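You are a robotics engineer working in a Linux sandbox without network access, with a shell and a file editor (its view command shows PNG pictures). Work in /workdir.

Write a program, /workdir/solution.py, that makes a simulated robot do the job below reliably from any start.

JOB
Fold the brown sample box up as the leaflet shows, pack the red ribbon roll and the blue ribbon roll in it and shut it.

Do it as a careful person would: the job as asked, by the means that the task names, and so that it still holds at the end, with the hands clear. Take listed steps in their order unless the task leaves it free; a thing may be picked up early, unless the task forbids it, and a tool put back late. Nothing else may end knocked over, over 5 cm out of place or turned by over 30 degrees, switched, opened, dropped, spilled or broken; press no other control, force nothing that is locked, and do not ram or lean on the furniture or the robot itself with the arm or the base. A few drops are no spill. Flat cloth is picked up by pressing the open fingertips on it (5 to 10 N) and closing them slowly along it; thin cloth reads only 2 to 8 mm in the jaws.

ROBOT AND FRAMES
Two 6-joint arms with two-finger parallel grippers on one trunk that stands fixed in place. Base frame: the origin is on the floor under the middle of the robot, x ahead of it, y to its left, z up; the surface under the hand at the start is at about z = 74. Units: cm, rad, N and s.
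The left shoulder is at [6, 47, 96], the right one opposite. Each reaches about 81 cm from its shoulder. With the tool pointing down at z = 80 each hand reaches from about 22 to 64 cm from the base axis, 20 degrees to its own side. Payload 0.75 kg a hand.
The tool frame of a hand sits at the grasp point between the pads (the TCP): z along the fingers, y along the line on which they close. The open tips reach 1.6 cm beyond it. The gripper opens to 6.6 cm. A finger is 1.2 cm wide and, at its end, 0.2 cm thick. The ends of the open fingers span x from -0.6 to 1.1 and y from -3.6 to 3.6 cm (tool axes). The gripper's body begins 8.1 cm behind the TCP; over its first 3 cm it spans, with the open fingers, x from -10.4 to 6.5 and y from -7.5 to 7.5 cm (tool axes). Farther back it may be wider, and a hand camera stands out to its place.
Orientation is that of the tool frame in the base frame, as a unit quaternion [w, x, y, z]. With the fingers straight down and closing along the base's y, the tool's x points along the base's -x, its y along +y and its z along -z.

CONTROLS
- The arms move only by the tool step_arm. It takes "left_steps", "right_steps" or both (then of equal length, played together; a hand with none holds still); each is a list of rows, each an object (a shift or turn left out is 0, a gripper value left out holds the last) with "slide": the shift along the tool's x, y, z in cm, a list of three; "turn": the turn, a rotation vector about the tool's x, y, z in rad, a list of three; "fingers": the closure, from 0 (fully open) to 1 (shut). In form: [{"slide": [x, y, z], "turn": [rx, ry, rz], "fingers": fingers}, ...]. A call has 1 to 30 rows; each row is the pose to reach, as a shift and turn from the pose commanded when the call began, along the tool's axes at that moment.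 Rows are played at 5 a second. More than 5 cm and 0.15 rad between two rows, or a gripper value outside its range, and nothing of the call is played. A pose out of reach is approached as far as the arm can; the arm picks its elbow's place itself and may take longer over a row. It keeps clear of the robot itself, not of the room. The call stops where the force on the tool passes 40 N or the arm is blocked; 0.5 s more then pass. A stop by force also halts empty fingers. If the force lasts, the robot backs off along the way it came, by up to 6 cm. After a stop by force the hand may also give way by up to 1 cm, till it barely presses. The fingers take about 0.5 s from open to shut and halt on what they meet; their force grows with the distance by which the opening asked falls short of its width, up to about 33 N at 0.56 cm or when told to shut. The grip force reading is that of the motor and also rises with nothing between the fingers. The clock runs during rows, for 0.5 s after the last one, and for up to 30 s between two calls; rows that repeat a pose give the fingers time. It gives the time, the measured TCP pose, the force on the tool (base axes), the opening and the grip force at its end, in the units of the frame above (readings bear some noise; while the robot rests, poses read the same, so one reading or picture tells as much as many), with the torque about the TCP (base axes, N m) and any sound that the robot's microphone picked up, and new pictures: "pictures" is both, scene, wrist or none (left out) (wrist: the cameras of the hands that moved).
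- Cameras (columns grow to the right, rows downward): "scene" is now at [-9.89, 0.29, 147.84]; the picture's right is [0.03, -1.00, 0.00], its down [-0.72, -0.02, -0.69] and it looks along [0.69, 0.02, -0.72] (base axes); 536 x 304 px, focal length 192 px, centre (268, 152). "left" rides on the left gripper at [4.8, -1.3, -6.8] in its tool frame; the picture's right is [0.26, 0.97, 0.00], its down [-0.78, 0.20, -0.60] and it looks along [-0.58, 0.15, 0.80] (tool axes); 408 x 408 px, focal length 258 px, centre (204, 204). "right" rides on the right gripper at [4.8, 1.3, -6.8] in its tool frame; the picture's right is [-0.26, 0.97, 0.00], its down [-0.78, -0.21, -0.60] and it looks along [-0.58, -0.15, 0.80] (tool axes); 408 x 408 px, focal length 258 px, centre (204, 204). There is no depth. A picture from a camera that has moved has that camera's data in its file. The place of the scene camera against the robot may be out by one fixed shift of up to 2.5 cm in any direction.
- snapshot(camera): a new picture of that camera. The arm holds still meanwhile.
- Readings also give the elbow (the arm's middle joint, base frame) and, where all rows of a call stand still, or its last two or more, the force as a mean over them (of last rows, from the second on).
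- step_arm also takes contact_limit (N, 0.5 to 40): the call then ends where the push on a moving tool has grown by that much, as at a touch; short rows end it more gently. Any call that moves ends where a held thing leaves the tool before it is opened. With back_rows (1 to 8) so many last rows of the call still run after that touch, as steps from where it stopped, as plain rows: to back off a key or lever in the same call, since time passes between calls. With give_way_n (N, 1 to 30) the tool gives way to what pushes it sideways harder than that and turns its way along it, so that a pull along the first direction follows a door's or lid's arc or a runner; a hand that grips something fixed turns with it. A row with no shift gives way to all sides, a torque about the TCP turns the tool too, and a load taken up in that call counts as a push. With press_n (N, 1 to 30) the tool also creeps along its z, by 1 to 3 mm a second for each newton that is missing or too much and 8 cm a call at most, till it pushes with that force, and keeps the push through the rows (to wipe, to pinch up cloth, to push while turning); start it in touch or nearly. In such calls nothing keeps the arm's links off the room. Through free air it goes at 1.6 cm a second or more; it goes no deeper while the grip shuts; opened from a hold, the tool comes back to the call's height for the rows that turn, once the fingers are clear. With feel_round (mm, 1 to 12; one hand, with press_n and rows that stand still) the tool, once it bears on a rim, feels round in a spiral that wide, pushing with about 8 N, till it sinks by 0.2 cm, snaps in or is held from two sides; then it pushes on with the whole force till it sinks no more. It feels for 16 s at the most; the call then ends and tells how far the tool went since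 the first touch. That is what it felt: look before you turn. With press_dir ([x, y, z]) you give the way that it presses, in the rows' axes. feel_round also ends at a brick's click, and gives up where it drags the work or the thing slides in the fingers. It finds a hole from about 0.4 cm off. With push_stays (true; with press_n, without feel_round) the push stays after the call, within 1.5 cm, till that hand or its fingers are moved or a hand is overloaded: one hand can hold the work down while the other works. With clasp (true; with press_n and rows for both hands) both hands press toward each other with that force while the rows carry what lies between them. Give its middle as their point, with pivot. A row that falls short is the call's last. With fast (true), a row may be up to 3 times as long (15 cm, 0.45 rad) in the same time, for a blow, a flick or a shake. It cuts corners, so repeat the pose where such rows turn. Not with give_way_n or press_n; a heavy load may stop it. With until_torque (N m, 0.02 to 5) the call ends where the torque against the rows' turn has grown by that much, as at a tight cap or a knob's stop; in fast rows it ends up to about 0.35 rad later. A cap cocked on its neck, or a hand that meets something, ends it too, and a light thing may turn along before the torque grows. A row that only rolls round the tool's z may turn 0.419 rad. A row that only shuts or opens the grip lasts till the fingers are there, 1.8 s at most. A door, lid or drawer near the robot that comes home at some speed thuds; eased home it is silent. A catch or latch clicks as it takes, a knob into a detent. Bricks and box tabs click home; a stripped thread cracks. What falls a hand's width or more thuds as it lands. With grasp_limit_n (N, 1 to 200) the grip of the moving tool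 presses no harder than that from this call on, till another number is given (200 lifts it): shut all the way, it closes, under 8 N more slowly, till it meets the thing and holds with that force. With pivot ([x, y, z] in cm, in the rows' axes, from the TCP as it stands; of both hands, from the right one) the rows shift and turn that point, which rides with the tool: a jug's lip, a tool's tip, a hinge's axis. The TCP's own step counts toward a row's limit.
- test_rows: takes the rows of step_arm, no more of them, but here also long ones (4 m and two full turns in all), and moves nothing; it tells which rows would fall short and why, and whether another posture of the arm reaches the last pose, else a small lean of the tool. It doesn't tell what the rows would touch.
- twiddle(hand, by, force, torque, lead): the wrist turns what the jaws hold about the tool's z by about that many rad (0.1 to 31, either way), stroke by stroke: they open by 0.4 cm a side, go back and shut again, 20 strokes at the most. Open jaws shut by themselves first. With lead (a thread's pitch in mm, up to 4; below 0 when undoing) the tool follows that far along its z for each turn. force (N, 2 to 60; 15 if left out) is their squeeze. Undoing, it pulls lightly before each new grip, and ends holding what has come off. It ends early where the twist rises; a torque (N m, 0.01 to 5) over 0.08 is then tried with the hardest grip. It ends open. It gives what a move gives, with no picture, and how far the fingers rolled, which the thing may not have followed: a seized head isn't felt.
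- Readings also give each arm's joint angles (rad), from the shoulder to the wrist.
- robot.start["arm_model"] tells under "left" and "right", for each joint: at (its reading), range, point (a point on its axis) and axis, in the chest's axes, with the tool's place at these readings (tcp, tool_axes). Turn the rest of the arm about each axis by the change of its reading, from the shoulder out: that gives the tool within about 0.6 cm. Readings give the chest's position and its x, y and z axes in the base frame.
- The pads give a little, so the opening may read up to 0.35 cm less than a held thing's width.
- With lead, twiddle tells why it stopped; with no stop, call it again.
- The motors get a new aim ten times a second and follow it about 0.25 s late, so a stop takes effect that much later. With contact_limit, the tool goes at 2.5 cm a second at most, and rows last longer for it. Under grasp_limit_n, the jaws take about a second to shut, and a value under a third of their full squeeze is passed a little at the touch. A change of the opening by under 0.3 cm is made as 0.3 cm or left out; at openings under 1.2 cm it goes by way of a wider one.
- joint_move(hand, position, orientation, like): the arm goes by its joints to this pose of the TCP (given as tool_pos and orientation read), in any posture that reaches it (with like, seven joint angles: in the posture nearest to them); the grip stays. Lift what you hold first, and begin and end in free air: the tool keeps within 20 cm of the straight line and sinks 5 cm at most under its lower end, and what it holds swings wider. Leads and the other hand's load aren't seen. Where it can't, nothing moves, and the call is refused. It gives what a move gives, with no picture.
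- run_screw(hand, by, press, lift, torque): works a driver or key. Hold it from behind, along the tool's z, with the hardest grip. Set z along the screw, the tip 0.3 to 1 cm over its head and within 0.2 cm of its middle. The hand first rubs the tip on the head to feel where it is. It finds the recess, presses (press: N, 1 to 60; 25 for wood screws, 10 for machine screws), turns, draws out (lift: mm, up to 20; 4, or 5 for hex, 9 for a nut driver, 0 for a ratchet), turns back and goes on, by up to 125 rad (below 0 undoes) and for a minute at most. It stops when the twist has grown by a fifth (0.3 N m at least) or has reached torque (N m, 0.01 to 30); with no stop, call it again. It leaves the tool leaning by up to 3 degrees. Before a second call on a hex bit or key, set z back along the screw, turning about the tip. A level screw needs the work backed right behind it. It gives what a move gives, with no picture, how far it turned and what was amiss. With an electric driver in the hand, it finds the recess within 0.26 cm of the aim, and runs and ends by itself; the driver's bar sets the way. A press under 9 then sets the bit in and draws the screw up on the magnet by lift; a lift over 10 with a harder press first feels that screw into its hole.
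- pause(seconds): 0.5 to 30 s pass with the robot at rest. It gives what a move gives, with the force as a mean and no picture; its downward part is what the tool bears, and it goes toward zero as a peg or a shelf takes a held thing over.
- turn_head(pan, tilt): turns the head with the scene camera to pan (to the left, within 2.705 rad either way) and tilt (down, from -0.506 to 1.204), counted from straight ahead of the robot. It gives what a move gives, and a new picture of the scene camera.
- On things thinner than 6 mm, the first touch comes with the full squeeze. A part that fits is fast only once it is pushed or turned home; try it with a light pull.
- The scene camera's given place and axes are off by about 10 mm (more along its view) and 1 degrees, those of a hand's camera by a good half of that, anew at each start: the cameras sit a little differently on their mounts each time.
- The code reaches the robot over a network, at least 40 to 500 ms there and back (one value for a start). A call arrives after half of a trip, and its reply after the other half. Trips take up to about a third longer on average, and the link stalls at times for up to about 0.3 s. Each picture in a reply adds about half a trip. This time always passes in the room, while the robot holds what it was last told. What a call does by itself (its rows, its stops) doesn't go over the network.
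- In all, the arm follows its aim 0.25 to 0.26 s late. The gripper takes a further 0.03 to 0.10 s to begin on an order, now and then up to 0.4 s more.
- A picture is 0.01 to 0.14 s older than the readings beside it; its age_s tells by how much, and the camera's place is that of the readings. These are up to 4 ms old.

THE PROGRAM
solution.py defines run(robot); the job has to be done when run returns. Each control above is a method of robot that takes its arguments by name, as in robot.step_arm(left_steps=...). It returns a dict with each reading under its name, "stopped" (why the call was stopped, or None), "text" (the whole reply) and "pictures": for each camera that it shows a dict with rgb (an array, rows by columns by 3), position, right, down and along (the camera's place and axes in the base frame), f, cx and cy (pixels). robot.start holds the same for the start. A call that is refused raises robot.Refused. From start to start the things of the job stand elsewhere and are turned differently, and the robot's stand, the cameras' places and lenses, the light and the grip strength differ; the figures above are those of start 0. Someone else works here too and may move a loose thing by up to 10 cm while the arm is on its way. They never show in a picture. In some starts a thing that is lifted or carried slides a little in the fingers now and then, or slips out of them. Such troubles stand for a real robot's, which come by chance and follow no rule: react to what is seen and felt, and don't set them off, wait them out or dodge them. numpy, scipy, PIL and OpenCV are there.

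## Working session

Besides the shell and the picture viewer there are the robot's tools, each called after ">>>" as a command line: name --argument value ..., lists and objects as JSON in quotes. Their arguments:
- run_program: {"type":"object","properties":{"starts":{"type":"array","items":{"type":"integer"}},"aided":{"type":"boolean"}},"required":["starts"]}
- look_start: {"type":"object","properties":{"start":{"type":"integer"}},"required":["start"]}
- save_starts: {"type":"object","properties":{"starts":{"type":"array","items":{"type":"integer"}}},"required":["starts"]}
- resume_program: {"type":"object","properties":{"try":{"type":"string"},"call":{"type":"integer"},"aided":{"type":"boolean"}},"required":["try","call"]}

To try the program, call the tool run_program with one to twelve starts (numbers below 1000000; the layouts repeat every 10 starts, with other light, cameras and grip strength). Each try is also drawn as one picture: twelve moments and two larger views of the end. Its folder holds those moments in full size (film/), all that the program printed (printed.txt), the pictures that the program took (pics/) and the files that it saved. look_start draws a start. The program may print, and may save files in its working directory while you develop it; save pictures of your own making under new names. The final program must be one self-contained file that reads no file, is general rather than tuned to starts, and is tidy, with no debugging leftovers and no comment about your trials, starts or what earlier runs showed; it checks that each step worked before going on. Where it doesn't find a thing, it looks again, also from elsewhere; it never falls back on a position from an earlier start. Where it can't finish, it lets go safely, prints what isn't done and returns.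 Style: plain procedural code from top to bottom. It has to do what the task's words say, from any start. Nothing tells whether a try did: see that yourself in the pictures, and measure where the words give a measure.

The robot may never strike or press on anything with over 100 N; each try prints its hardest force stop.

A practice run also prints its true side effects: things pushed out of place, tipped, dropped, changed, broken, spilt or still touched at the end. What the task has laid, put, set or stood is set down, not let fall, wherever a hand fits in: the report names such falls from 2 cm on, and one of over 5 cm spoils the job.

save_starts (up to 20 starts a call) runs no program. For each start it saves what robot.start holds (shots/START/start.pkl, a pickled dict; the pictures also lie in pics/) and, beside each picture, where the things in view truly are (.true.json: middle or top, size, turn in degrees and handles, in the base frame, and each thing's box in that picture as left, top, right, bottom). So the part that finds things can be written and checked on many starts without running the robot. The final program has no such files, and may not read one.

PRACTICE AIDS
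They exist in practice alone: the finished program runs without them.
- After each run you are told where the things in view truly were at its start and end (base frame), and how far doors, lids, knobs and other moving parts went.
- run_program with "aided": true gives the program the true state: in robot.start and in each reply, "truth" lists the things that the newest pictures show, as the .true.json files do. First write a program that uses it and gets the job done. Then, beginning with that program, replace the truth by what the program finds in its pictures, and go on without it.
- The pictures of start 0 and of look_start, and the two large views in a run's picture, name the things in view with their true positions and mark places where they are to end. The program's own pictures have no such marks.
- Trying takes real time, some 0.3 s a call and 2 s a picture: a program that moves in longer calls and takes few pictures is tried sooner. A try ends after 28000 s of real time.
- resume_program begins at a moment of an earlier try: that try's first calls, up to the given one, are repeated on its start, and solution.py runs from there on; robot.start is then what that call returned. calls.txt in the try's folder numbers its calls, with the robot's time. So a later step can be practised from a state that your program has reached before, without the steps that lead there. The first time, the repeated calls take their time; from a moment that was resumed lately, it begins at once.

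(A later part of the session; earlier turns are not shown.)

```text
truly, at the start (base frame, cm): brown sample box middle [41.0, 6.5, 74.1], turned 152.0 degrees; ribbon roll middle [36.6, 31.9, 74.9], turned -87.0 degrees; brown sample box inside top [41.0, 6.4, 74.3], turned 152.0 degrees; ribbon roll middle [45.5, 30.8, 74.9], turned -114.0 degrees; brown sample box right back ear middle [27.2, 1.9, 74.1], turned to 0.0 degrees (shut 90.0, open 0.0); brown sample box back wall middle [36.1, -2.9, 74.1], turned to -0.0 degrees (shut 90.0, open 0.0); brown sample box right lid wing middle [23.2, -7.8, 74.1], turned to 0.0 degrees (shut 90.0, open 0.0); brown sample box lid middle [31.4, -11.8, 74.1], turned to 0.0 degrees (shut 90.0, open 0.0); brown sample box right side middle [32.1, 11.2, 74.1], turned to -0.0 degrees (shut 90.0, open 0.0); brown sample box right front ear middle [37.1, 20.7, 74.1], turned to -0.0 degrees (shut 90.0, open 0.0); brown sample box left back ear middle [45.0, -7.5, 74.1], turned to 0.0 degrees (shut 90.0, open 0.0); brown sample box left lid wing middle [39.2, -16.3, 74.1], turned to 0.0 degrees (shut 90.0, open 0.0); brown sample box lid flap middle [26.9, -20.3, 74.1], turned to 0.0 degrees (shut 90.0, open 0.0); brown sample box left side middle [50.0, 1.8, 74.1], turned to -0.0 degrees (shut 90.0, open 0.0); brown sample box inner wall middle [48.6, 20.8, 74.1], turned to 0.0 degrees (shut 90.0, open 0.0); brown sample box front wall middle [46.0, 15.9, 74.1], turned to -0.0 degrees (shut 90.0, open 0.0)
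truly, at the end (base frame, cm): brown sample box middle [38.4, -10.1, 74.1], turned -173.0 degrees; ribbon roll middle [36.6, 31.9, 74.9], turned -87.0 degrees; brown sample box inside top [38.4, -10.2, 74.3], turned -173.0 degrees; ribbon roll middle [45.5, 30.8, 74.9], turned -114.0 degrees; brown sample box right lid wing middle [31.8, -32.0, 74.2], turned to 0.1 degrees (shut 90.0, open 0.0); brown sample box lid flap middle [41.9, -40.2, 74.2], turned to 0.0 degrees (shut 90.0, open 0.0); brown sample box lid middle [40.8, -30.6, 74.1], turned to 0.0 degrees (shut 90.0, open 0.0); brown sample box right back ear middle [34.4, -18.9, 76.6], turned to 78.5 degrees (shut 90.0, open 0.0); brown sample box back wall middle [39.6, -20.6, 74.1], turned to -0.0 degrees (shut 90.0, open 0.0); brown sample box left lid wing middle [49.9, -29.9, 74.2], turned to 0.3 degrees (shut 90.0, open 0.0); brown sample box left back ear middle [44.3, -17.8, 76.6], turned to 79.2 degrees (shut 90.0, open 0.0); brown sample box right side middle [30.8, -10.9, 76.6], turned to 89.4 degrees (shut 90.0, open 0.0); brown sample box left side middle [46.0, -9.2, 76.6], turned to 89.4 degrees (shut 90.0, open 0.0); brown sample box wall top middle [37.5, -2.3, 79.1], turned to 89.7 degrees (shut 90.0, open 0.0); brown sample box front wall middle [37.4, -1.9, 76.6], turned to 89.4 degrees (shut 90.0, open 0.0); brown sample box right front ear middle [32.8, -2.8, 76.6], turned to 89.6 degrees (shut 90.0, open 0.0)
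truly, parts that move: brown sample box right back ear turns from 90 (shut) to 0 (open) degrees: 0 at the start, -19 to 152 on the way, 78.5 at the end; brown sample box back wall turns from 90 (shut) to 0 (open) degrees: -0 at the start, -1.3 to 0.4 on the way, -0 at the end; brown sample box right lid wing turns from 90 (shut) to 0 (open) degrees: 0 at the start, 0 to 0.2 on the way, 0.1 at the end; brown sample box lid turns from 90 (shut) to 0 (open) degrees: 0 at the start, -0.5 to 0.1 on the way, 0 at the end; brown sample box right side turns from 90 (shut) to 0 (open) degrees: -0 at the start, -0 to 143.1 on the way, 89.4 at the end; brown sample box right front ear turns from 90 (shut) to 0 (open) degrees: -0 at the start, -19 to 167.3 on the way, 89.6 at the end; brown sample box left back ear turns from 90 (shut) to 0 (open) degrees: 0 at the start, -7.3 to 153.7 on the way, 79.2 at the end; brown sample box left lid wing turns from 90 (shut) to 0 (open) degrees: 0 at the start, 0 to 0.3 on the way, 0.3 at the end
The box is folded, packed and shut.

start 59: the program ran to its end; ended at 1524 s after 820 calls; force stops 1, the hardest at 42 N; side effects: none; picture: runs/080_start59/film.png
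truly, at the start (base frame, cm): brown sample box middle [39.8, 1.7, 74.1], turned 152.0 degrees; ribbon roll middle [46.2, 28.6, 74.9], turned -93.0 degrees; brown sample box inside top [39.7, 1.5, 74.3], turned 152.0 degrees; ribbon roll middle [58.6, 27.9, 74.9], turned -54.0 degrees; brown sample box right back ear middle [25.9, -2.8, 74.1], turned to 0.0 degrees (shut 90.0, open 0.0); brown sample box right side middle [30.9, 6.5, 74.1], turned to -0.0 degrees (shut 90.0, open 0.0); brown sample box back wall middle [34.7, -7.7, 74.1], turned to -0.0 degrees (shut 90.0, open 0.0); brown sample box right lid wing middle [21.8, -12.5, 74.1], turned to 0.0 degrees (shut 90.0, open 0.0); brown sample box lid middle [29.9, -16.6, 74.1], turned to 0.0 degrees (shut 90.0, open 0.0); brown sample box right front ear middle [36.0, 15.9, 74.1], turned to -0.0 degrees (shut 90.0, open 0.0); brown sample box inner wall middle [47.5, 15.9, 74.1], turned to -0.0 degrees (shut 90.0, open 0.0); brown sample box left back ear middle [43.6, -12.5, 74.1], turned to 0.0 degrees (shut 90.0, open 0.0); brown sample box wall top middle [46.2, 13.4, 74.1], turned to -0.0 degrees (shut 90.0, open 0.0); brown sample box left side middle [48.7, -3.2, 74.1], turned to -0.0 degrees (shut 90.0, open 0.0); brown sample box front wall middle [44.9, 11.0, 74.1], turned to -0.0 degrees (shut 90.0, open 0.0); brown sample box left lid wing middle [37.8, -21.2, 74.1], turned to 0.0 degrees (shut 90.0, open 0.0)
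truly, at the end (base frame, cm): brown sample box middle [37.1, -0.7, 74.1], turned -172.0 degrees; ribbon roll middle [46.2, 28.6, 74.9], turned -93.0 degrees; brown sample box inside top [37.1, -0.8, 74.3], turned -172.0 degrees; ribbon roll middle [58.6, 27.9, 74.9], turned -54.0 degrees; brown sample box lid flap middle [41.6, -30.7, 75.2], turned to 0.0 degrees (shut 90.0, open 0.0); brown sample box right lid wing middle [31.2, -22.8, 74.8], turned to 0.2 degrees (shut 90.0, open 0.0); brown sample box lid middle [40.1, -21.1, 74.8], turned to -1.5 degrees (shut 90.0, open 0.0); brown sample box wall top middle [36.0, 7.1, 79.0], turned to 92.7 degrees (shut 90.0, open 0.0); brown sample box front wall middle [35.9, 7.4, 76.6], turned to 89.4 degrees (shut 90.0, open 0.0); brown sample box inner wall middle [36.0, 6.7, 76.6], turned to 86.5 degrees (shut 90.0, open 0.0); brown sample box left lid wing middle [49.2, -20.1, 74.8], turned to 0.1 degrees (shut 90.0, open 0.0); brown sample box right back ear middle [33.4, -9.9, 76.6], turned to 74.4 degrees (shut 90.0, open 0.0); brown sample box back wall middle [38.7, -11.2, 74.3], turned to 3.9 degrees (shut 90.0, open 0.0); brown sample box left back ear middle [43.2, -8.2, 76.6], turned to 78.6 degrees (shut 90.0, open 0.0); brown sample box left side middle [44.7, 0.5, 76.6], turned to 89.7 degrees (shut 90.0, open 0.0); brown sample box right side middle [29.5, -1.8, 76.6], turned to 89.7 degrees (shut 90.0, open 0.0)
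truly, parts that move: brown sample box right back ear turns from 90 (shut) to 0 (open) degrees: 0 at the start, -17.4 to 147.7 on the way, 74.4 at the end; brown sample box right side turns from 90 (shut) to 0 (open) degrees: -0 at the start, -0 to 142.6 on the way, 89.7 at the end; brown sample box back wall turns from 90 (shut) to 0 (open) degrees: -0 at the start, -1.1 to 3.9 on the way, 3.9 at the end; brown sample box right lid wing turns from 90 (shut) to 0 (open) degrees: 0 at the start, 0 to 0.2 on the way, 0.2 at the end; brown sample box lid turns from 90 (shut) to 0 (open) degrees: 0 at the start, -1.7 to 0.2 on the way, -1.5 at the end; brown sample box right front ear turns from 90 (shut) to 0 (open) degrees: -0 at the start, -17.5 to 166.6 on the way, 89.6 at the end; brown sample box inner wall turns from 90 (shut) to 0 (open) degrees: -0 at the start, -0.2 to 124.1 on the way, 86.5 at the end; brown sample box left back ear turns from 90 (shut) to 0 (open) degrees: 0 at the start, -21.4 to 153 on the way, 78.6 at the end
The box is folded, packed and shut.

start 60: the program ran to its end; ended at 1273 s after 785 calls; force stops 0; side effects: none; picture: runs/080_start60/film.png
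truly, at the start (base frame, cm): brown sample box middle [32.7, -18.6, 74.1], turned 151.0 degrees; ribbon roll middle [52.2, 0.3, 74.9], turned -117.0 degrees; brown sample box inside top [32.6, -18.7, 74.3], turned 151.0 degrees; ribbon roll middle [56.9, -10.1, 74.9], turned -171.0 degrees; brown sample box left back ear middle [36.4, -32.7, 74.1], turned to 0.0 degrees (shut 90.0, open 0.0); brown sample box left side middle [41.5, -23.5, 74.1], turned to -0.0 degrees (shut 90.0, open 0.0); box leaflet middle [60.8, -47.5, 87.3], turned -147.0 degrees; brown sample box right front ear middle [29.0, -4.3, 74.1], turned to -0.0 degrees (shut 90.0, open 0.0); brown sample box back wall middle [27.5, -27.9, 74.1], turned to -0.0 degrees (shut 90.0, open 0.0); brown sample box left lid wing middle [30.5, -41.4, 74.1], turned to 0.0 degrees (shut 90.0, open 0.0); brown sample box left front ear middle [46.7, -14.1, 74.1], turned to -0.0 degrees (shut 90.0, open 0.0); brown sample box inner wall middle [40.5, -4.4, 74.1], turned to 0.0 degrees (shut 90.0, open 0.0); brown sample box wall top middle [39.2, -6.8, 74.1], turned to -0.0 degrees (shut 90.0, open 0.0); brown sample box front wall middle [37.8, -9.3, 74.1], turned to -0.0 degrees (shut 90.0, open 0.0); brown sample box right side middle [23.8, -13.7, 74.1], turned to -0.0 degrees (shut 90.0, open 0.0); brown sample box lid middle [22.7, -36.7, 74.1], turned to 0.0 degrees (shut 90.0, open 0.0)
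truly, at the end (base frame, cm): brown sample box middle [40.5, -6.9, 74.1], turned -173.0 degrees; ribbon roll middle [55.5, 18.7, 74.9], turned -71.0 degrees; brown sample box inside top [40.5, -7.1, 74.3], turned -173.0 degrees; ribbon roll middle [62.1, -21.6, 74.9], turned 159.0 degrees; brown sample box right lid wing middle [34.2, -29.0, 74.2], turned to 0.3 degrees (shut 90.0, open 0.0); brown sample box lid flap middle [44.4, -37.0, 74.2], turned to 0.0 degrees (shut 90.0, open 0.0); brown sample box lid middle [43.2, -27.5, 74.1], turned to -0.0 degrees (shut 90.0, open 0.0); brown sample box right back ear middle [36.6, -15.9, 76.6], turned to 77.7 degrees (shut 90.0, open 0.0); brown sample box back wall middle [41.9, -17.5, 74.1], turned to -0.0 degrees (shut 90.0, open 0.0); brown sample box left lid wing middle [52.2, -26.6, 74.2], turned to 0.2 degrees (shut 90.0, open 0.0); box leaflet middle [60.8, -47.5, 87.3], turned -147.0 degrees; brown sample box left back ear middle [46.5, -14.6, 76.6], turned to 78.2 degrees (shut 90.0, open 0.0); brown sample box right side middle [32.9, -7.9, 76.6], turned to 89.7 degrees (shut 90.0, open 0.0); brown sample box wall top middle [39.5, 0.8, 79.0], turned to 92.3 degrees (shut 90.0, open 0.0); brown sample box front wall middle [39.4, 1.2, 76.6], turned to 89.4 degrees (shut 90.0, open 0.0); brown sample box inner wall middle [39.5, 0.5, 76.6], turned to 86.9 degrees (shut 90.0, open 0.0)
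truly, parts that move: brown sample box left back ear turns from 90 (shut) to 0 (open) degrees: 0 at the start, -16.5 to 153.5 on the way, 78.2 at the end; brown sample box left side turns from 90 (shut) to 0 (open) degrees: -0 at the start, -0 to 142.2 on the way, 89.7 at the end; brown sample box right front ear turns from 90 (shut) to 0 (open) degrees: -0 at the start, -29.5 to 167.6 on the way, 89.6 at the end; brown sample box back wall turns from 90 (shut) to 0 (open) degrees: -0 at the start, -1.3 to 0.5 on the way, -0 at the end; brown sample box left lid wing turns from 90 (shut) to 0 (open) degrees: 0 at the start, 0 to 0.3 on the way, 0.2 at the end; brown sample box left front ear turns from 90 (shut) to 0 (open) degrees: -0 at the start, -16.5 to 159.5 on the way, 89.6 at the end; brown sample box inner wall turns from 90 (shut) to 0 (open) degrees: 0 at the start, -0.4 to 122.7 on the way, 86.9 at the end; brown sample box wall top turns from 90 (shut) to 0 (open) degrees: -0 at the start, -3.3 to 93.8 on the way, 92.3 at the end
The box is folded, packed and shut.

start 61: the program ran to its end; ended at 1006 s after 692 calls; force stops 0; side effects: none; picture: runs/080_start61/film.png
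truly, at the start (base frame, cm): brown sample box middle [45.9, 3.9, 74.1], turned -178.0 degrees; ribbon roll middle [35.3, 30.0, 74.9], turned -91.0 degrees; brown sample box inside top [45.9, 3.8, 74.3], turned -178.0 degrees; ribbon roll middle [47.2, 32.2, 74.9], turned -73.0 degrees; brown sample box inner wall middle [45.3, 20.1, 74.1], turned to 0.0 degrees (shut 90.0, open 0.0); brown sample box wall top middle [45.4, 17.3, 74.1], turned to -0.0 degrees (shut 90.0, open 0.0); brown sample box front wall middle [45.5, 14.6, 74.1], turned to -0.0 degrees (shut 90.0, open 0.0); brown sample box right front ear middle [35.4, 14.3, 74.1], turned to -0.0 degrees (shut 90.0, open 0.0); brown sample box left front ear middle [55.6, 15.1, 74.1], turned to -0.0 degrees (shut 90.0, open 0.0); brown sample box lid flap middle [47.2, -26.4, 74.1], turned to 0.0 degrees (shut 90.0, open 0.0); brown sample box right side middle [35.8, 3.5, 74.1], turned to -0.0 degrees (shut 90.0, open 0.0); brown sample box left side middle [56.0, 4.4, 74.1], turned to -0.0 degrees (shut 90.0, open 0.0)
truly, at the end (base frame, cm): brown sample box middle [37.5, -5.5, 74.2], turned -174.0 degrees; ribbon roll middle [35.3, 30.0, 74.9], turned -91.0 degrees; brown sample box inside top [37.5, -5.7, 74.3], turned -174.0 degrees; ribbon roll middle [47.2, 32.2, 74.9], turned -73.0 degrees; brown sample box lid flap middle [40.7, -35.7, 74.2], turned to 0.0 degrees (shut 90.0, open 0.0); brown sample box right lid wing middle [30.7, -27.4, 74.2], turned to 0.2 degrees (shut 90.0, open 0.0); brown sample box lid middle [39.7, -26.1, 74.1], turned to 0.0 degrees (shut 90.0, open 0.0); brown sample box right back ear middle [33.4, -14.4, 76.6], turned to 77.5 degrees (shut 90.0, open 0.0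); brown sample box left lid wing middle [48.8, -25.5, 74.2], turned to 0.2 degrees (shut 90.0, open 0.0); brown sample box back wall middle [38.6, -16.1, 74.2], turned to -0.0 degrees (shut 90.0, open 0.0); brown sample box wall top middle [36.7, 2.3, 79.0], turned to 92.1 degrees (shut 90.0, open 0.0); brown sample box left back ear middle [43.4, -13.4, 76.6], turned to 76.8 degrees (shut 90.0, open 0.0); brown sample box front wall middle [36.6, 2.6, 76.6], turned to 89.4 degrees (shut 90.0, open 0.0); brown sample box inner wall middle [36.7, 1.9, 76.6], turned to 87.0 degrees (shut 90.0, open 0.0); brown sample box right side middle [29.9, -6.3, 76.6], turned to 89.7 degrees (shut 90.0, open 0.0); brown sample box left side middle [45.1, -4.7, 76.6], turned to 89.7 degrees (shut 90.0, open 0.0)
truly, parts that move: brown sample box inner wall turns from 90 (shut) to 0 (open) degrees: 0 at the start, -0.1 to 123.9 on the way, 87 at the end; brown sample box wall top turns from 90 (shut) to 0 (open) degrees: -0 at the start, -3.6 to 93.3 on the way, 92.1 at the end; brown sample box front wall turns from 90 (shut) to 0 (open) degrees: -0 at the start, -0.4 to 92.4 on the way, 89.4 at the end; brown sample box right front ear turns from 90 (shut) to 0 (open) degrees: -0 at the start, -21 to 166.6 on the way, 89.6 at the end; brown sample box left front ear turns from 90 (shut) to 0 (open) degrees: -0 at the start, -13.6 to 164.3 on the way, 89.6 at the end; brown sample box lid flap turns from 90 (shut) to 0 (open) degrees: 0 at the start, 0 to 0 on the way, 0 at the end; brown sample box right side turns from 90 (shut) to 0 (open) degrees: -0 at the start, -0 to 143.8 on the way, 89.7 at the end; brown sample box left side turns from 90 (shut) to 0 (open) degrees: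 -0 at the start, -0 to 141.1 on the way, 89.7 at the end
The box is folded, packed and shut.
```

```bash
cd /workdir && ls && cat mk.sh && grep -E "roll_over|TRIP|HEARD|STOP" runs/080_start*/dev.txt | cut -c1-220 | head -100
```

```text
an.py
ba.py
box.py
cal.py
ch.py
cs.py
dev.py
dev.txt
dv.py
e1.py
e2.py
e3.py
e4.py
e5.py
e6.py
e7.py
e8.py
ed.py
fing.py
fm.py
front.py
hook.py
k1.py
lg.py
lg2.py
lib.py
lid.py
look.py
m1.py
m2.py
m3.py
m4.py
m5.py
m6.py
m7.py
main.py
mk.sh
mock.py
mont.py
motion.py
o1.py
o2.py
o3.py
o4.py
o5.py
o6.py
o7.py
off.py
old
pack.py
pics
rr.py
runs
rv.py
s1.py
s2.py
s3.py
s4.py
s5.py
see.py
shots
sol_study.py
solution.py
st1.txt
st2.txt
start0
steps.py
study.py
t1.py
t2.py
t3.py
t4.py
t5.py
t6.py
t7.py
top.py
top2.py
top3.py
tpl.pkl
tru.py
v
v1.py
v2.py
v3.py
v4.py
v5.py
v6.py
v7.py
v8.py
vw.py
x1.py
x2.py
x3.py
x4.py
x5.py
x6.py
x7.py
#!/bin/sh
cat lib.py motion.py box.py see.py look.py steps.py front.py lid.py pack.py main.py hook.py $1 > solution.py && python -c "import ast;ast.parse(open('solution.py').read())"
runs/080_start50/dev.txt:128 STOP ['stroke'] step_arm stopped in row 4 (right hand): the force on the tool passed its limit at 40 N (the readings are from after the
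runs/080_start50/dev.txt:340 STOP ['stroke'] step_arm stopped in row 4 (right hand): the force on the tool passed its limit at 40 N (the readings are from after the
runs/080_start50/dev.txt:646 roll_over
runs/080_start50/dev.txt:670 UPSET in roll_over ['g:2186', 'roll_over:1636']
runs/080_start50/dev.txt:711 roll_over
runs/080_start50/dev.txt:757 TRIP clamp
runs/080_start50/dev.txt:757 UPSET in roll_over ['roll_over:1649', 'nudge:2260', 'trip:2244']
runs/080_start50/dev.txt:799 roll_over
runs/080_start50/dev.txt:824 UPSET in roll_over ['g:2186', 'roll_over:1636']
runs/080_start50/dev.txt:866 roll_over
runs/080_start50/dev.txt:922 HEARD click, click
runs/080_start51/dev.txt:134 STOP ['stroke'] step_arm stopped in row 4 (left hand): the force on the tool passed its limit at 40 N (the readings are from after the 
runs/080_start51/dev.txt:167 STOP ['stroke'] step_arm stopped in row 4 (left hand): the force on the tool passed its limit at 40 N (the readings are from after the 
runs/080_start51/dev.txt:335 STOP ['stroke'] step_arm stopped in row 2 (right hand): the force on the tool passed its limit at 40 N (the readings are from after the
runs/080_start51/dev.txt:621 roll_over
runs/080_start51/dev.txt:642 UPSET in roll_over ['g:2186', 'roll_over:1636']
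runs/080_start51/dev.txt:683 roll_over
runs/080_start51/dev.txt:708 TRIP pose
runs/080_start51/dev.txt:708 UPSET in roll_over ['roll_over:1634', 'strive:2255', 'trip:2244']
runs/080_start51/dev.txt:750 roll_over
runs/080_start51/dev.txt:768 UPSET in roll_over ['g:2186', 'roll_over:1636']
runs/080_start51/dev.txt:769 STOP ['withdraw'] step_arm stopped in row 1 (left hand): the force on the tool passed its limit at 45 N (the readings are from after the 
runs/080_start51/dev.txt:810 roll_over
runs/080_start51/dev.txt:828 UPSET in roll_over ['g:2186', 'roll_over:1636']
runs/080_start51/dev.txt:829 STOP ['withdraw'] step_arm stopped in row 1 (left hand): the force on the tool passed its limit at 45 N (the readings are from after the 
runs/080_start51/dev.txt:870 roll_over
runs/080_start51/dev.txt:936 HEARD click, click
runs/080_start52/dev.txt:549 roll_over
runs/080_start52/dev.txt:579 TRIP clasp
runs/080_start52/dev.txt:579 UPSET in roll_over ['roll_over:1640', 'let_up:2250', 'trip:2244']
runs/080_start52/dev.txt:621 roll_over
runs/080_start52/dev.txt:670 HEARD click, click
runs/080_start53/dev.txt:279 STOP ['stroke'] step_arm stopped in row 4 (right hand): the force on the tool passed its limit at 40 N (the readings are from after the
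runs/080_start53/dev.txt:536 roll_over
runs/080_start53/dev.txt:577 TRIP press
runs/080_start53/dev.txt:577 UPSET in roll_over ['roll_over:1645', 'ease_off:2247', 'trip:2244']
runs/080_start53/dev.txt:619 roll_over
runs/080_start53/dev.txt:674 HEARD click, click
runs/080_start54/dev.txt:179 STOP ['stroke'] step_arm stopped in row 8 (left hand): the force on the tool passed its limit at 40 N (the readings are from after the 
runs/080_start54/dev.txt:229 STOP ['stroke'] step_arm stopped in row 6 (left hand): the force on the tool passed its limit at 40 N (the readings are from after the 
runs/080_start54/dev.txt:511 roll_over
runs/080_start54/dev.txt:542 TRIP clasp
runs/080_start54/dev.txt:542 UPSET in roll_over ['roll_over:1640', 'let_up:2250', 'trip:2244']
runs/080_start54/dev.txt:584 roll_over
runs/080_start54/dev.txt:634 HEARD click, click
runs/080_start55/dev.txt:579 roll_over
runs/080_start55/dev.txt:619 TRIP press
runs/080_start55/dev.txt:619 UPSET in roll_over ['roll_over:1645', 'ease_off:2247', 'trip:2244']
runs/080_start55/dev.txt:661 roll_over
runs/080_start55/dev.txt:713 HEARD click, click
runs/080_start56/dev.txt:248 STOP ['stroke'] step_arm stopped in row 4 (right hand): the force on the tool passed its limit at 40 N (the readings are from after the
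runs/080_start56/dev.txt:643 roll_over
runs/080_start56/dev.txt:675 TRIP clasp
runs/080_start56/dev.txt:675 UPSET in roll_over ['roll_over:1640', 'let_up:2250', 'trip:2244']
runs/080_start56/dev.txt:717 roll_over
runs/080_start56/dev.txt:767 HEARD click, click
runs/080_start57/dev.txt:84 STOP ['stroke'] step_arm stopped in row 7 (left hand): the force on the tool passed its limit at 40 N (the readings are from after the 
runs/080_start57/dev.txt:168 STOP ['stroke'] step_arm stopped in row 4 (left hand): the force on the tool passed its limit at 40 N (the readings are from after the 
runs/080_start57/dev.txt:383 STOP ['stroke'] step_arm stopped in row 3 (left hand): the force on the tool passed its limit at 40 N (the readings are from after the 
runs/080_start57/dev.txt:580 roll_over
runs/080_start57/dev.txt:611 TRIP clasp
runs/080_start57/dev.txt:611 UPSET in roll_over ['roll_over:1640', 'let_up:2250', 'trip:2244']
runs/080_start57/dev.txt:653 roll_over
runs/080_start57/dev.txt:707 HEARD click, click
runs/080_start58/dev.txt:247 STOP ['stroke'] step_arm stopped in row 4 (right hand): the force on the tool passed its limit at 40 N (the readings are from after the
runs/080_start58/dev.txt:544 roll_over
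runs/080_start58/dev.txt:585 TRIP press
runs/080_start58/dev.txt:585 UPSET in roll_over ['roll_over:1645', 'ease_off:2247', 'trip:2244']
runs/080_start58/dev.txt:627 roll_over
runs/080_start58/dev.txt:683 HEARD click, click
runs/080_start59/dev.txt:599 roll_over
runs/080_start59/dev.txt:642 TRIP clamp
runs/080_start59/dev.txt:642 UPSET in roll_over ['roll_over:1649', 'nudge:2260', 'trip:2244']
runs/080_start59/dev.txt:684 roll_over
runs/080_start59/dev.txt:709 STOP ['roll_over'] step_arm stopped in row 2 (left hand): the force on the tool passed its limit at 42 N (the readings are from after the 
runs/080_start59/dev.txt:709 UPSET in roll_over ['strive:2218', 'strive:324', 'play:262']
runs/080_start59/dev.txt:751 roll_over
runs/080_start59/dev.txt:804 HEARD click, click
runs/080_start60/dev.txt:641 roll_over
runs/080_start60/dev.txt:674 TRIP clasp
runs/080_start60/dev.txt:674 UPSET in roll_over ['roll_over:1640', 'let_up:2250', 'trip:2244']
runs/080_start60/dev.txt:716 roll_over
runs/080_start60/dev.txt:770 HEARD click, click
runs/080_start61/dev.txt:545 roll_over
runs/080_start61/dev.txt:584 TRIP press
runs/080_start61/dev.txt:584 UPSET in roll_over ['roll_over:1645', 'ease_off:2247', 'trip:2244']
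runs/080_start61/dev.txt:626 roll_over
runs/080_start61/dev.txt:676 HEARD click, click
```

```bash
cd /workdir && mkdir -p old/r80 && cp lib.py motion.py box.py see.py look.py steps.py front.py lid.py pack.py main.py hook.py old/r80/ && wc -l lib.py motion.py box.py see.py look.py steps.py front.py lid.py pack.py main.py && cat see.py
```

```text
  169 lib.py
  183 motion.py
  106 box.py
  280 see.py
  318 look.py
  330 steps.py
  273 front.py
  224 lid.py
  113 pack.py
  130 main.py
 2126 total


# ---------------------------------------------------------------- matching the box to pictures
# The box's state is one vector: x, y, turn, then the angle of each crease. The cameras' errors are
# another: turn and shift of the scene camera, then turn, shift and joint offsets for each hand.

HINGES = list(PANELS)[1:]
CAMERAS = {'scene': slice(0, 6), 'left': slice(6, 18), 'right': slice(18, 30)}
ERROR_SPREAD = np.array([.02] * 3 + [2.] * 3 + ([.01] * 3 + [.4] * 3 + [.015] * 3 + [.03, .03, .05]) * 2)
WARM = .22          # log of red over blue, halfway from the table to the card


def make_rim():
    """Points along all edges of the panels: the panel's number, the point, and the ways along and out."""
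    rim = []
    for k, (name, panel) in enumerate(PANELS.items()):
        for a, b in zip(panel.outline, np.roll(panel.outline, -1, 0)):
            n = int(np.linalg.norm(b - a) / .9) or 1
            for point in np.linspace(a, b, 2 * n + 1)[1::2]:
                tab = name == 'inner wall' and point[1] < -18.4 and 2.5 < abs(point[0]) < 5.9
                rim.append((k, point - (0, .28 * tab, 0), unit(b - a), np.cross(unit(b - a), UP)))
    return [np.array(column) for column in zip(*rim)]


RIM_PANEL, RIM_POINT, RIM_ALONG, RIM_OUT = make_rim()
CORNERS = np.array([np.pad(p.outline, ((0, 7 - len(p.outline)), (0, 0)), 'edge') for p in PANELS.values()])
SPANS = np.roll(CORNERS, -1, 1) - CORNERS
FENCES = np.dstack([-SPANS[..., 1], SPANS[..., 0], np.cross(CORNERS, SPANS)[..., 2]])


def box_state():
    return np.r_[S.place, [S.angles[name] for name in HINGES]]


def stacked_frames(state):
    R, p = zip(*panel_frames(state[:3], dict(zip(HINGES, state[3:]))).values())
    return np.array(R), np.array(p)


def eye(view, errors=None):
    """A camera's axes and place, corrected."""
    e = (S.errors if errors is None else errors)[CAMERAS[view.camera]]
    if view.camera == 'scene':
        return view.R @ rot(e[:3]), view.p + e[3:]
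    tcp, R = chain(view.camera, view.q + e[6:])[:2]
    return R @ view.R @ rot(e[:3]), tcp + R @ (view.p + e[3:6])


def pixels(view, seen):
    """Where points given in the camera's axes show."""
    return view.centre + view.f * seen[..., :2] / np.maximum(seen[..., 2:], 1)


def project(view, points):
    return pixels(view, (points - view.eye[1]) @ view.eye[0])


def ground(view, uv, height=0.):
    """The points at this height over the table that show at these pixels."""
    ray = np.insert((uv - view.centre) / view.f, 2, 1, -1) @ view.eye[0].T
    return view.eye[1] + ray * (TABLE + height - view.eye[1][2]) / np.minimum(ray[..., 2:], -.01)


def sample(image, uv):
    uv = uv.astype(np.float32)
    return cv2.remap(image, uv[..., 0], uv[..., 1], cv2.INTER_LINEAR)


def robot_mask(view, shape):
    mask = np.zeros(shape, np.uint8)
    for h in HANDS:
        q = joints(h) + S.arm[h].offset
        points = chain(h, q)[2]
        upper = np.c_[np.linspace(points[2], points[1], 9), np.full(9, 4.)]
        fore = np.c_[np.linspace(points[2], points[3], 9), np.full(9, 3.5)]
        balls = np.vstack([arm_balls(h, q, gap(h)), upper, fore])
        seen = (balls[:, :3] - view.eye[1]) @ view.eye[0]
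        for uv, depth, radius in zip(pixels(view, seen), seen[:, 2], balls[:, 3]):
            if depth > radius + 1.5:
                cv2.circle(mask, (int(uv[0]), int(uv[1])), int(view.f * radius / depth), 1, -1)
    return mask > 0


def digest(camera, shot):
    """A picture with the table made grey: where it shows card, where surely none, and its edges."""
    view = SimpleNamespace(camera=camera, f=shot['f'], centre=vec(shot['cx'], shot['cy']) - .5,
                           R=np.array([shot['right'], shot['down'], shot['along']]).T, p=vec(*shot['position']))
    if camera != 'scene':
        view.q = joints(camera)
        tcp, R = chain(camera, view.q)[:2]
        view.R, view.p = R.T @ view.R, R.T @ (view.p - tcp)
    view.eye = eye(view)
    rgb = cv2.GaussianBlur(shot['rgb'].astype(np.float32), (0, 0), .6) + 4
    grid = np.dstack(np.mgrid[:rgb.shape[0], :rgb.shape[1]][::-1])
    view.hidden = hidden = robot_mask(view, rgb.shape[:2]) | (ground(view, grid, DECK[1] - TABLE)[..., 0] < DECK[0] + 1)
    spots = ground(view, grid)
    grey = rgb[~hidden & (np.hypot(spots[..., 0] - 45, spots[..., 1] / 2) < 24) & (rgb[..., 1] > 85)
               & (rgb[..., 0] < 1.43 * rgb[..., 2])]
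    if len(grey) > 500:
        S.white[camera] = np.median(grey, 0)
    view.rgb = rgb = rgb / S.white[camera]
    view.warm = np.log(rgb[..., 0] / rgb[..., 2])
    yellow = np.log(rgb[..., 1] / rgb[..., 2]) - .57 * view.warm
    card = (view.warm > WARM) & (np.abs(yellow) < .06 + .15 * view.warm) & (rgb[..., 0] > .27)
    clear = (np.abs(view.warm) <= WARM) & (rgb[..., 1] > .38)
    view.card = (card * 1. - clear).astype(np.float32) * ~hidden
    view.stray = cv2.dilate(((rgb[..., 0] < .2) | hidden).astype(np.float32), np.ones((5, 5)))
    shade = np.log(rgb[..., 1])
    gx, gy = (cv2.Sobel(shade, -1, *d, scale=.125) for d in ((1, 0), (0, 1)))
    view.edges = cv2.GaussianBlur(np.dstack([gx * gx, 2 * gx * gy, gy * gy]), (0, 0), .8)
    view.scale = view.f / np.linalg.norm(view.eye[1] - vec(42, 0, TABLE))
    return view


def picture(camera):
    return digest(camera, call('snapshot', camera=camera)['pictures'][camera])


def silhouette(view, frames):
    R, p = frames
    mask = np.zeros(view.card.shape, np.uint8)
    for corners in project(view, CORNERS @ R.transpose(0, 2, 1) + p[:, None]):
        cv2.fillConvexPoly(mask, (16 * corners).astype(np.int32), 1, shift=4)
    return mask


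def nearest_hits(rays, R, p):
    """The panel that each ray meets first and at what multiple of the ray; all in the camera's axes."""
    local, origin = rays @ R, -np.einsum('ki,kij->kj', p, R)
    t = (CARD / 2 - origin[:, 2:]) / (local[..., 2] + 1e-9)
    hits = origin[:, None] + t[..., None] * local
    hits[..., 2] = 1
    t[(t < 0) | ((FENCES @ hits.transpose(0, 2, 1)).min(1) < -1e-6)] = np.inf
    return t.argmin(0), t.min(0)


def visible_edges(view, frames):
    """The edge points that should show: against the table, or against card that faces another way."""
    R, p = view.eye[0].T @ frames[0], (frames[1] - view.eye[1]) @ view.eye[0]
    own = R[RIM_PANEL]
    point, along, out = (np.einsum('nij,nj->ni', own, v) for v in (RIM_POINT, RIM_ALONG, RIM_OUT))
    point += p[RIM_PANEL]
    far = np.linalg.norm(point, axis=1)
    across = np.cross(point, along)
    length = np.linalg.norm(across, axis=1) + 1e-9
    across *= (np.sign((across * out).sum(1)) / length)[:, None]
    face = np.sign((across * own[..., 2]).sum(1)) * CARD / 2
    panel, t = nearest_hits(np.vstack([point + .5 * across, point - .02 * across]), R, p)
    beyond, (depth, before) = panel[:len(point)], (t.reshape(2, -1) - 1) * far
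    normal = across[:, :2] / (np.linalg.norm(across[:, :2], axis=1, keepdims=True) + 1e-9)
    outer = np.isinf(depth)
    inner = ~outer & (depth > -.8) & (np.abs((R[beyond, :, 2] * own[..., 2]).sum(1)) < .87)
    shown = (outer | inner) & (before > -.5) & (point[:, 2] > 5)
    face *= outer
    uv = pixels(view, point + face[:, None] * own[..., 2])
    return SimpleNamespace(panel=RIM_PANEL[shown], point=(RIM_POINT + face[:, None] * UP)[shown], uv=uv[shown],
                           normal=normal[shown], outer=outer[shown], length=(length / far)[shown])


def edge_strength(view, uv, normal):
    x, y = normal[..., 0], normal[..., 1]
    energy = (sample(view.edges, uv) * np.stack([x * x, x * y, y * y], -1)).sum(-1)
    return np.sqrt(np.maximum(energy, 0))


def agreement(views, state):
    """How well a state fits the pictures, in square cm of card."""
    frames, total = stacked_frames(state), 0
    for view in views:
        total += cv2.sumElems(view.card * silhouette(view, frames))[0] / view.scale ** 2
        edges = visible_edges(view, frames)
        if len(edges.uv):
            strength = np.minimum(edge_strength(view, edges.uv[None], edges.normal[None])[0] / .06, 1) - .45
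            seen = (sample(view.stray, edges.uv[None])[0] < .5) * np.abs(sample(view.card, edges.uv[None])[0])
            total += (strength * seen * edges.length)[~edges.outer].sum()
    return total


def align(view, state):
    """The shift in the picture at which the box's outline fits best, and how well."""
    mask = silhouette(view, stacked_frames(state))
    x, y, w, h = cv2.boundingRect(mask)
    if w * h == 0:
        return 0, np.zeros(2)
    reach = 50
    field = np.pad(view.card, reach)[y:y + h + 2 * reach, x:x + w + 2 * reach]
    fits = cv2.matchTemplate(field, mask[y:y + h, x:x + w].astype(np.float32), cv2.TM_CCORR)
    _, best, _, where = cv2.minMaxLoc(fits)
    return best, vec(*where) - reach


def measure_edges(view, frames, reach, shift):
    """For each edge point, the nearest such edge in the picture."""
    edges = visible_edges(view, frames)
    if not len(edges.uv):
        return edges
    steps = np.arange(-reach - 2.5, reach + 2.6, .5)
    uv = edges.uv[:, None] + shift + edges.normal[:, None] * steps[:, None]
    warm, card = sample(view.warm, uv) - WARM, sample(view.card, uv)
    strength = edge_strength(view, uv, edges.normal[:, None])
    before, here, after = strength[:, 4:-6], strength[:, 5:-5], strength[:, 6:-4]
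    crossing = (warm[:, 5:-5] > 0) & (warm[:, 6:-4] <= 0) & (card[:, 2:-8] > .5) & (card[:, 10:] < -.5)
    peak = ((here > before) & (here >= after) & (here > np.maximum(.03, .6 * here.max(1, keepdims=True)))
            & (sample(view.stray, uv)[:, 5:-5] < .5) & (card[:, :-10] + card[:, 10:] > .5))
    outer = edges.outer[:, None]
    part = np.where(outer, warm[:, 5:-5] / (warm[:, 5:-5] - warm[:, 6:-4] + 1e-9),
                    (before - after) / 2 / (before - 2 * here + after - 1e-9))
    offsets = np.where(np.where(outer, crossing, peak), steps[5:-5] + .5 * part, np.inf)
    offset = offsets[np.arange(len(offsets)), np.abs(offsets).argmin(1)]
    found = np.isfinite(offset)
    edges.uv = edges.uv + shift + edges.normal * np.where(found, offset, 0)[:, None]
    return SimpleNamespace(**{key: value[found] for key, value in vars(edges).items()})


def improve(residuals, z):
    """One Gauss-Newton step, and the weight that the data give the result."""
    now = residuals(z)
    slopes = np.array([residuals(z + step) - now for step in 1e-4 * np.eye(len(z))]).T / 1e-4
    return z - np.linalg.lstsq(slopes, now, rcond=None)[0], slopes.T @ slopes


def refine(views, state, spread, reaches, calibrating=False, shifts=None):
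    """Least squares on the edges. Returns the state and the median miss in pixels."""
    free, first, old = spread > 0, state, S.errors
    count, z = free.sum(), np.zeros(free.sum() + calibrating * len(old))

    def unpack(z):
        state = first.copy()
        state[free] += z[:count] * spread[free]
        return state, old + z[count:] * ERROR_SPREAD if calibrating else old

    def misses(z):
        state, errors = unpack(z)
        R, p = stacked_frames(state)
        for view, edges in found:
            axes, place = eye(view, errors) if calibrating else view.eye
            points = np.einsum('nij,nj->ni', R[edges.panel], edges.point) + p[edges.panel]
            yield ((pixels(view, (points - place) @ axes) - edges.uv) * edges.normal).sum(1)

    def residuals(z):
        return np.concatenate([z[:count], S.known @ z[count:] if calibrating else [], weights * np.concatenate(list(misses(z)))])

    for reach in reaches:
        state, S.errors = unpack(z)
        found = []
        for k, view in enumerate(views):
            view.eye = eye(view)
            found.append((view, measure_edges(view, stacked_frames(state), max(2, round(reach * view.scale)),
                                              shifts[k] if shifts else 0)))
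        shifts = None
        if not any(len(edges.uv) for _, edges in found):
            return state, np.inf
        trust = np.concatenate([np.where(e.outer, 1, .5) * e.length / (.6 + .15 * v.scale) for v, e in found])
        width = np.concatenate([np.full(len(e.uv), .3 + reach * v.scale / 4) for v, e in found])
        for _ in range(3):
            miss = np.concatenate(list(misses(z)))
            weights = trust / np.sqrt(1 + (miss / (width + np.median(np.abs(miss)))) ** 2)
            z, weight = improve(residuals, z)
    state, S.errors = unpack(z)
    for view in views:
        view.eye = eye(view)
    covariance = np.linalg.inv(weight)
    if calibrating:
        S.known = np.linalg.cholesky(np.linalg.inv(covariance[count:, count:])).T
    return state, np.median(np.abs(miss))


def search(view, state, turns):
    """The best place for the box, far and wide, in one picture."""
    best, choice = -np.inf, state
    for turn in turns:
        trial = state.copy()
        trial[2] += np.radians(turn)
        for _ in range(3):
            score, shift = align(view, trial)
            middle = vec(*trial[:2], TABLE)
            trial[:2] = ground(view, project(view, middle) + shift)[:2]
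        if score > best:
            best, choice = score, trial
    return choice
```

```bash
cd /workdir && cat lib.py motion.py box.py see.py look.py steps.py front.py lid.py pack.py main.py > solution.py && cat > un.py <<'E'
import ast,re,collections
src=open('solution.py').read()
t=ast.parse(src)
names=collections.Counter(n.id for n in ast.walk(t) if isinstance(n,ast.Name) and isinstance(n.ctx,ast.Load))
for n in t.body:
    if isinstance(n,(ast.FunctionDef,ast.ClassDef)):
        if not names[n.name]: print('unused def',n.name)
    elif isinstance(n,ast.Assign):
        for x in ast.walk(n):
            if isinstance(x,ast.Name) and isinstance(x.ctx,ast.Store) and not names[x.id]: print('unused const',x.id)
    elif isinstance(n,(ast.Import,ast.ImportFrom)):
        for a in n.names:
            if not names[a.asname or a.name]: print('unused import',a.name)
for f in ast.walk(t):
    if isinstance(f,ast.FunctionDef):
        loads={x.id for x in ast.walk(f) if isinstance(x,ast.Name) and isinstance(x.ctx,ast.Load)}
        for x in ast.walk(f):
            if isinstance(x,ast.Name) and isinstance(x.ctx,ast.Store) and x.id not in loads and x.id!='_': print('unused local',f.name,x.id)
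        for a in f.args.args+f.args.kwonlyargs:
            if a.arg not in loads: print('unused arg',f.name,a.arg)
at=collections.defaultdict(lambda:[0,0])
for x in ast.walk(t):
    if isinstance(x,ast.Attribute) and isinstance(x.value,ast.Name) and x.value.id=='S':
        at[x.attr][isinstance(x.ctx,ast.Load)]+=1
print({k:v for k,v in at.items() if not v[1]})
print('long', [i+1 for i,l in enumerate(src.split('\n')) if len(l)>125])
E
python un.py; python -m pyflakes solution.py 2>&1 | head; grep -n -E "open\(|print\(|truth|pickle|load\(" solution.py
```

```text
unused def run
unused local calibration_poses lean
unused local find_roll count
unused local chart_table drop
unused local chart_table drop
unused local chart_table count
{}
long [699, 802, 1167, 1736, 1868]
python3.13: No module named pyflakes
1141:def footprint(place):
1154:    rim = footprint(place)
1267:    leeway = max(mapped(S.elbow_room, footprint(S.place) - 2 * out).min() - 1, .3)      # the box gives as it is worked on
1962:    return min(np.linalg.norm(footprint(place)[:, :2] - centre, axis=1).min() for place in places_between(S.place, goal))
2123:            print('Stopped:', str(reason) or 'a hand met something', '- not done:',
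2126:    print('The box is folded, packed and shut.')
```

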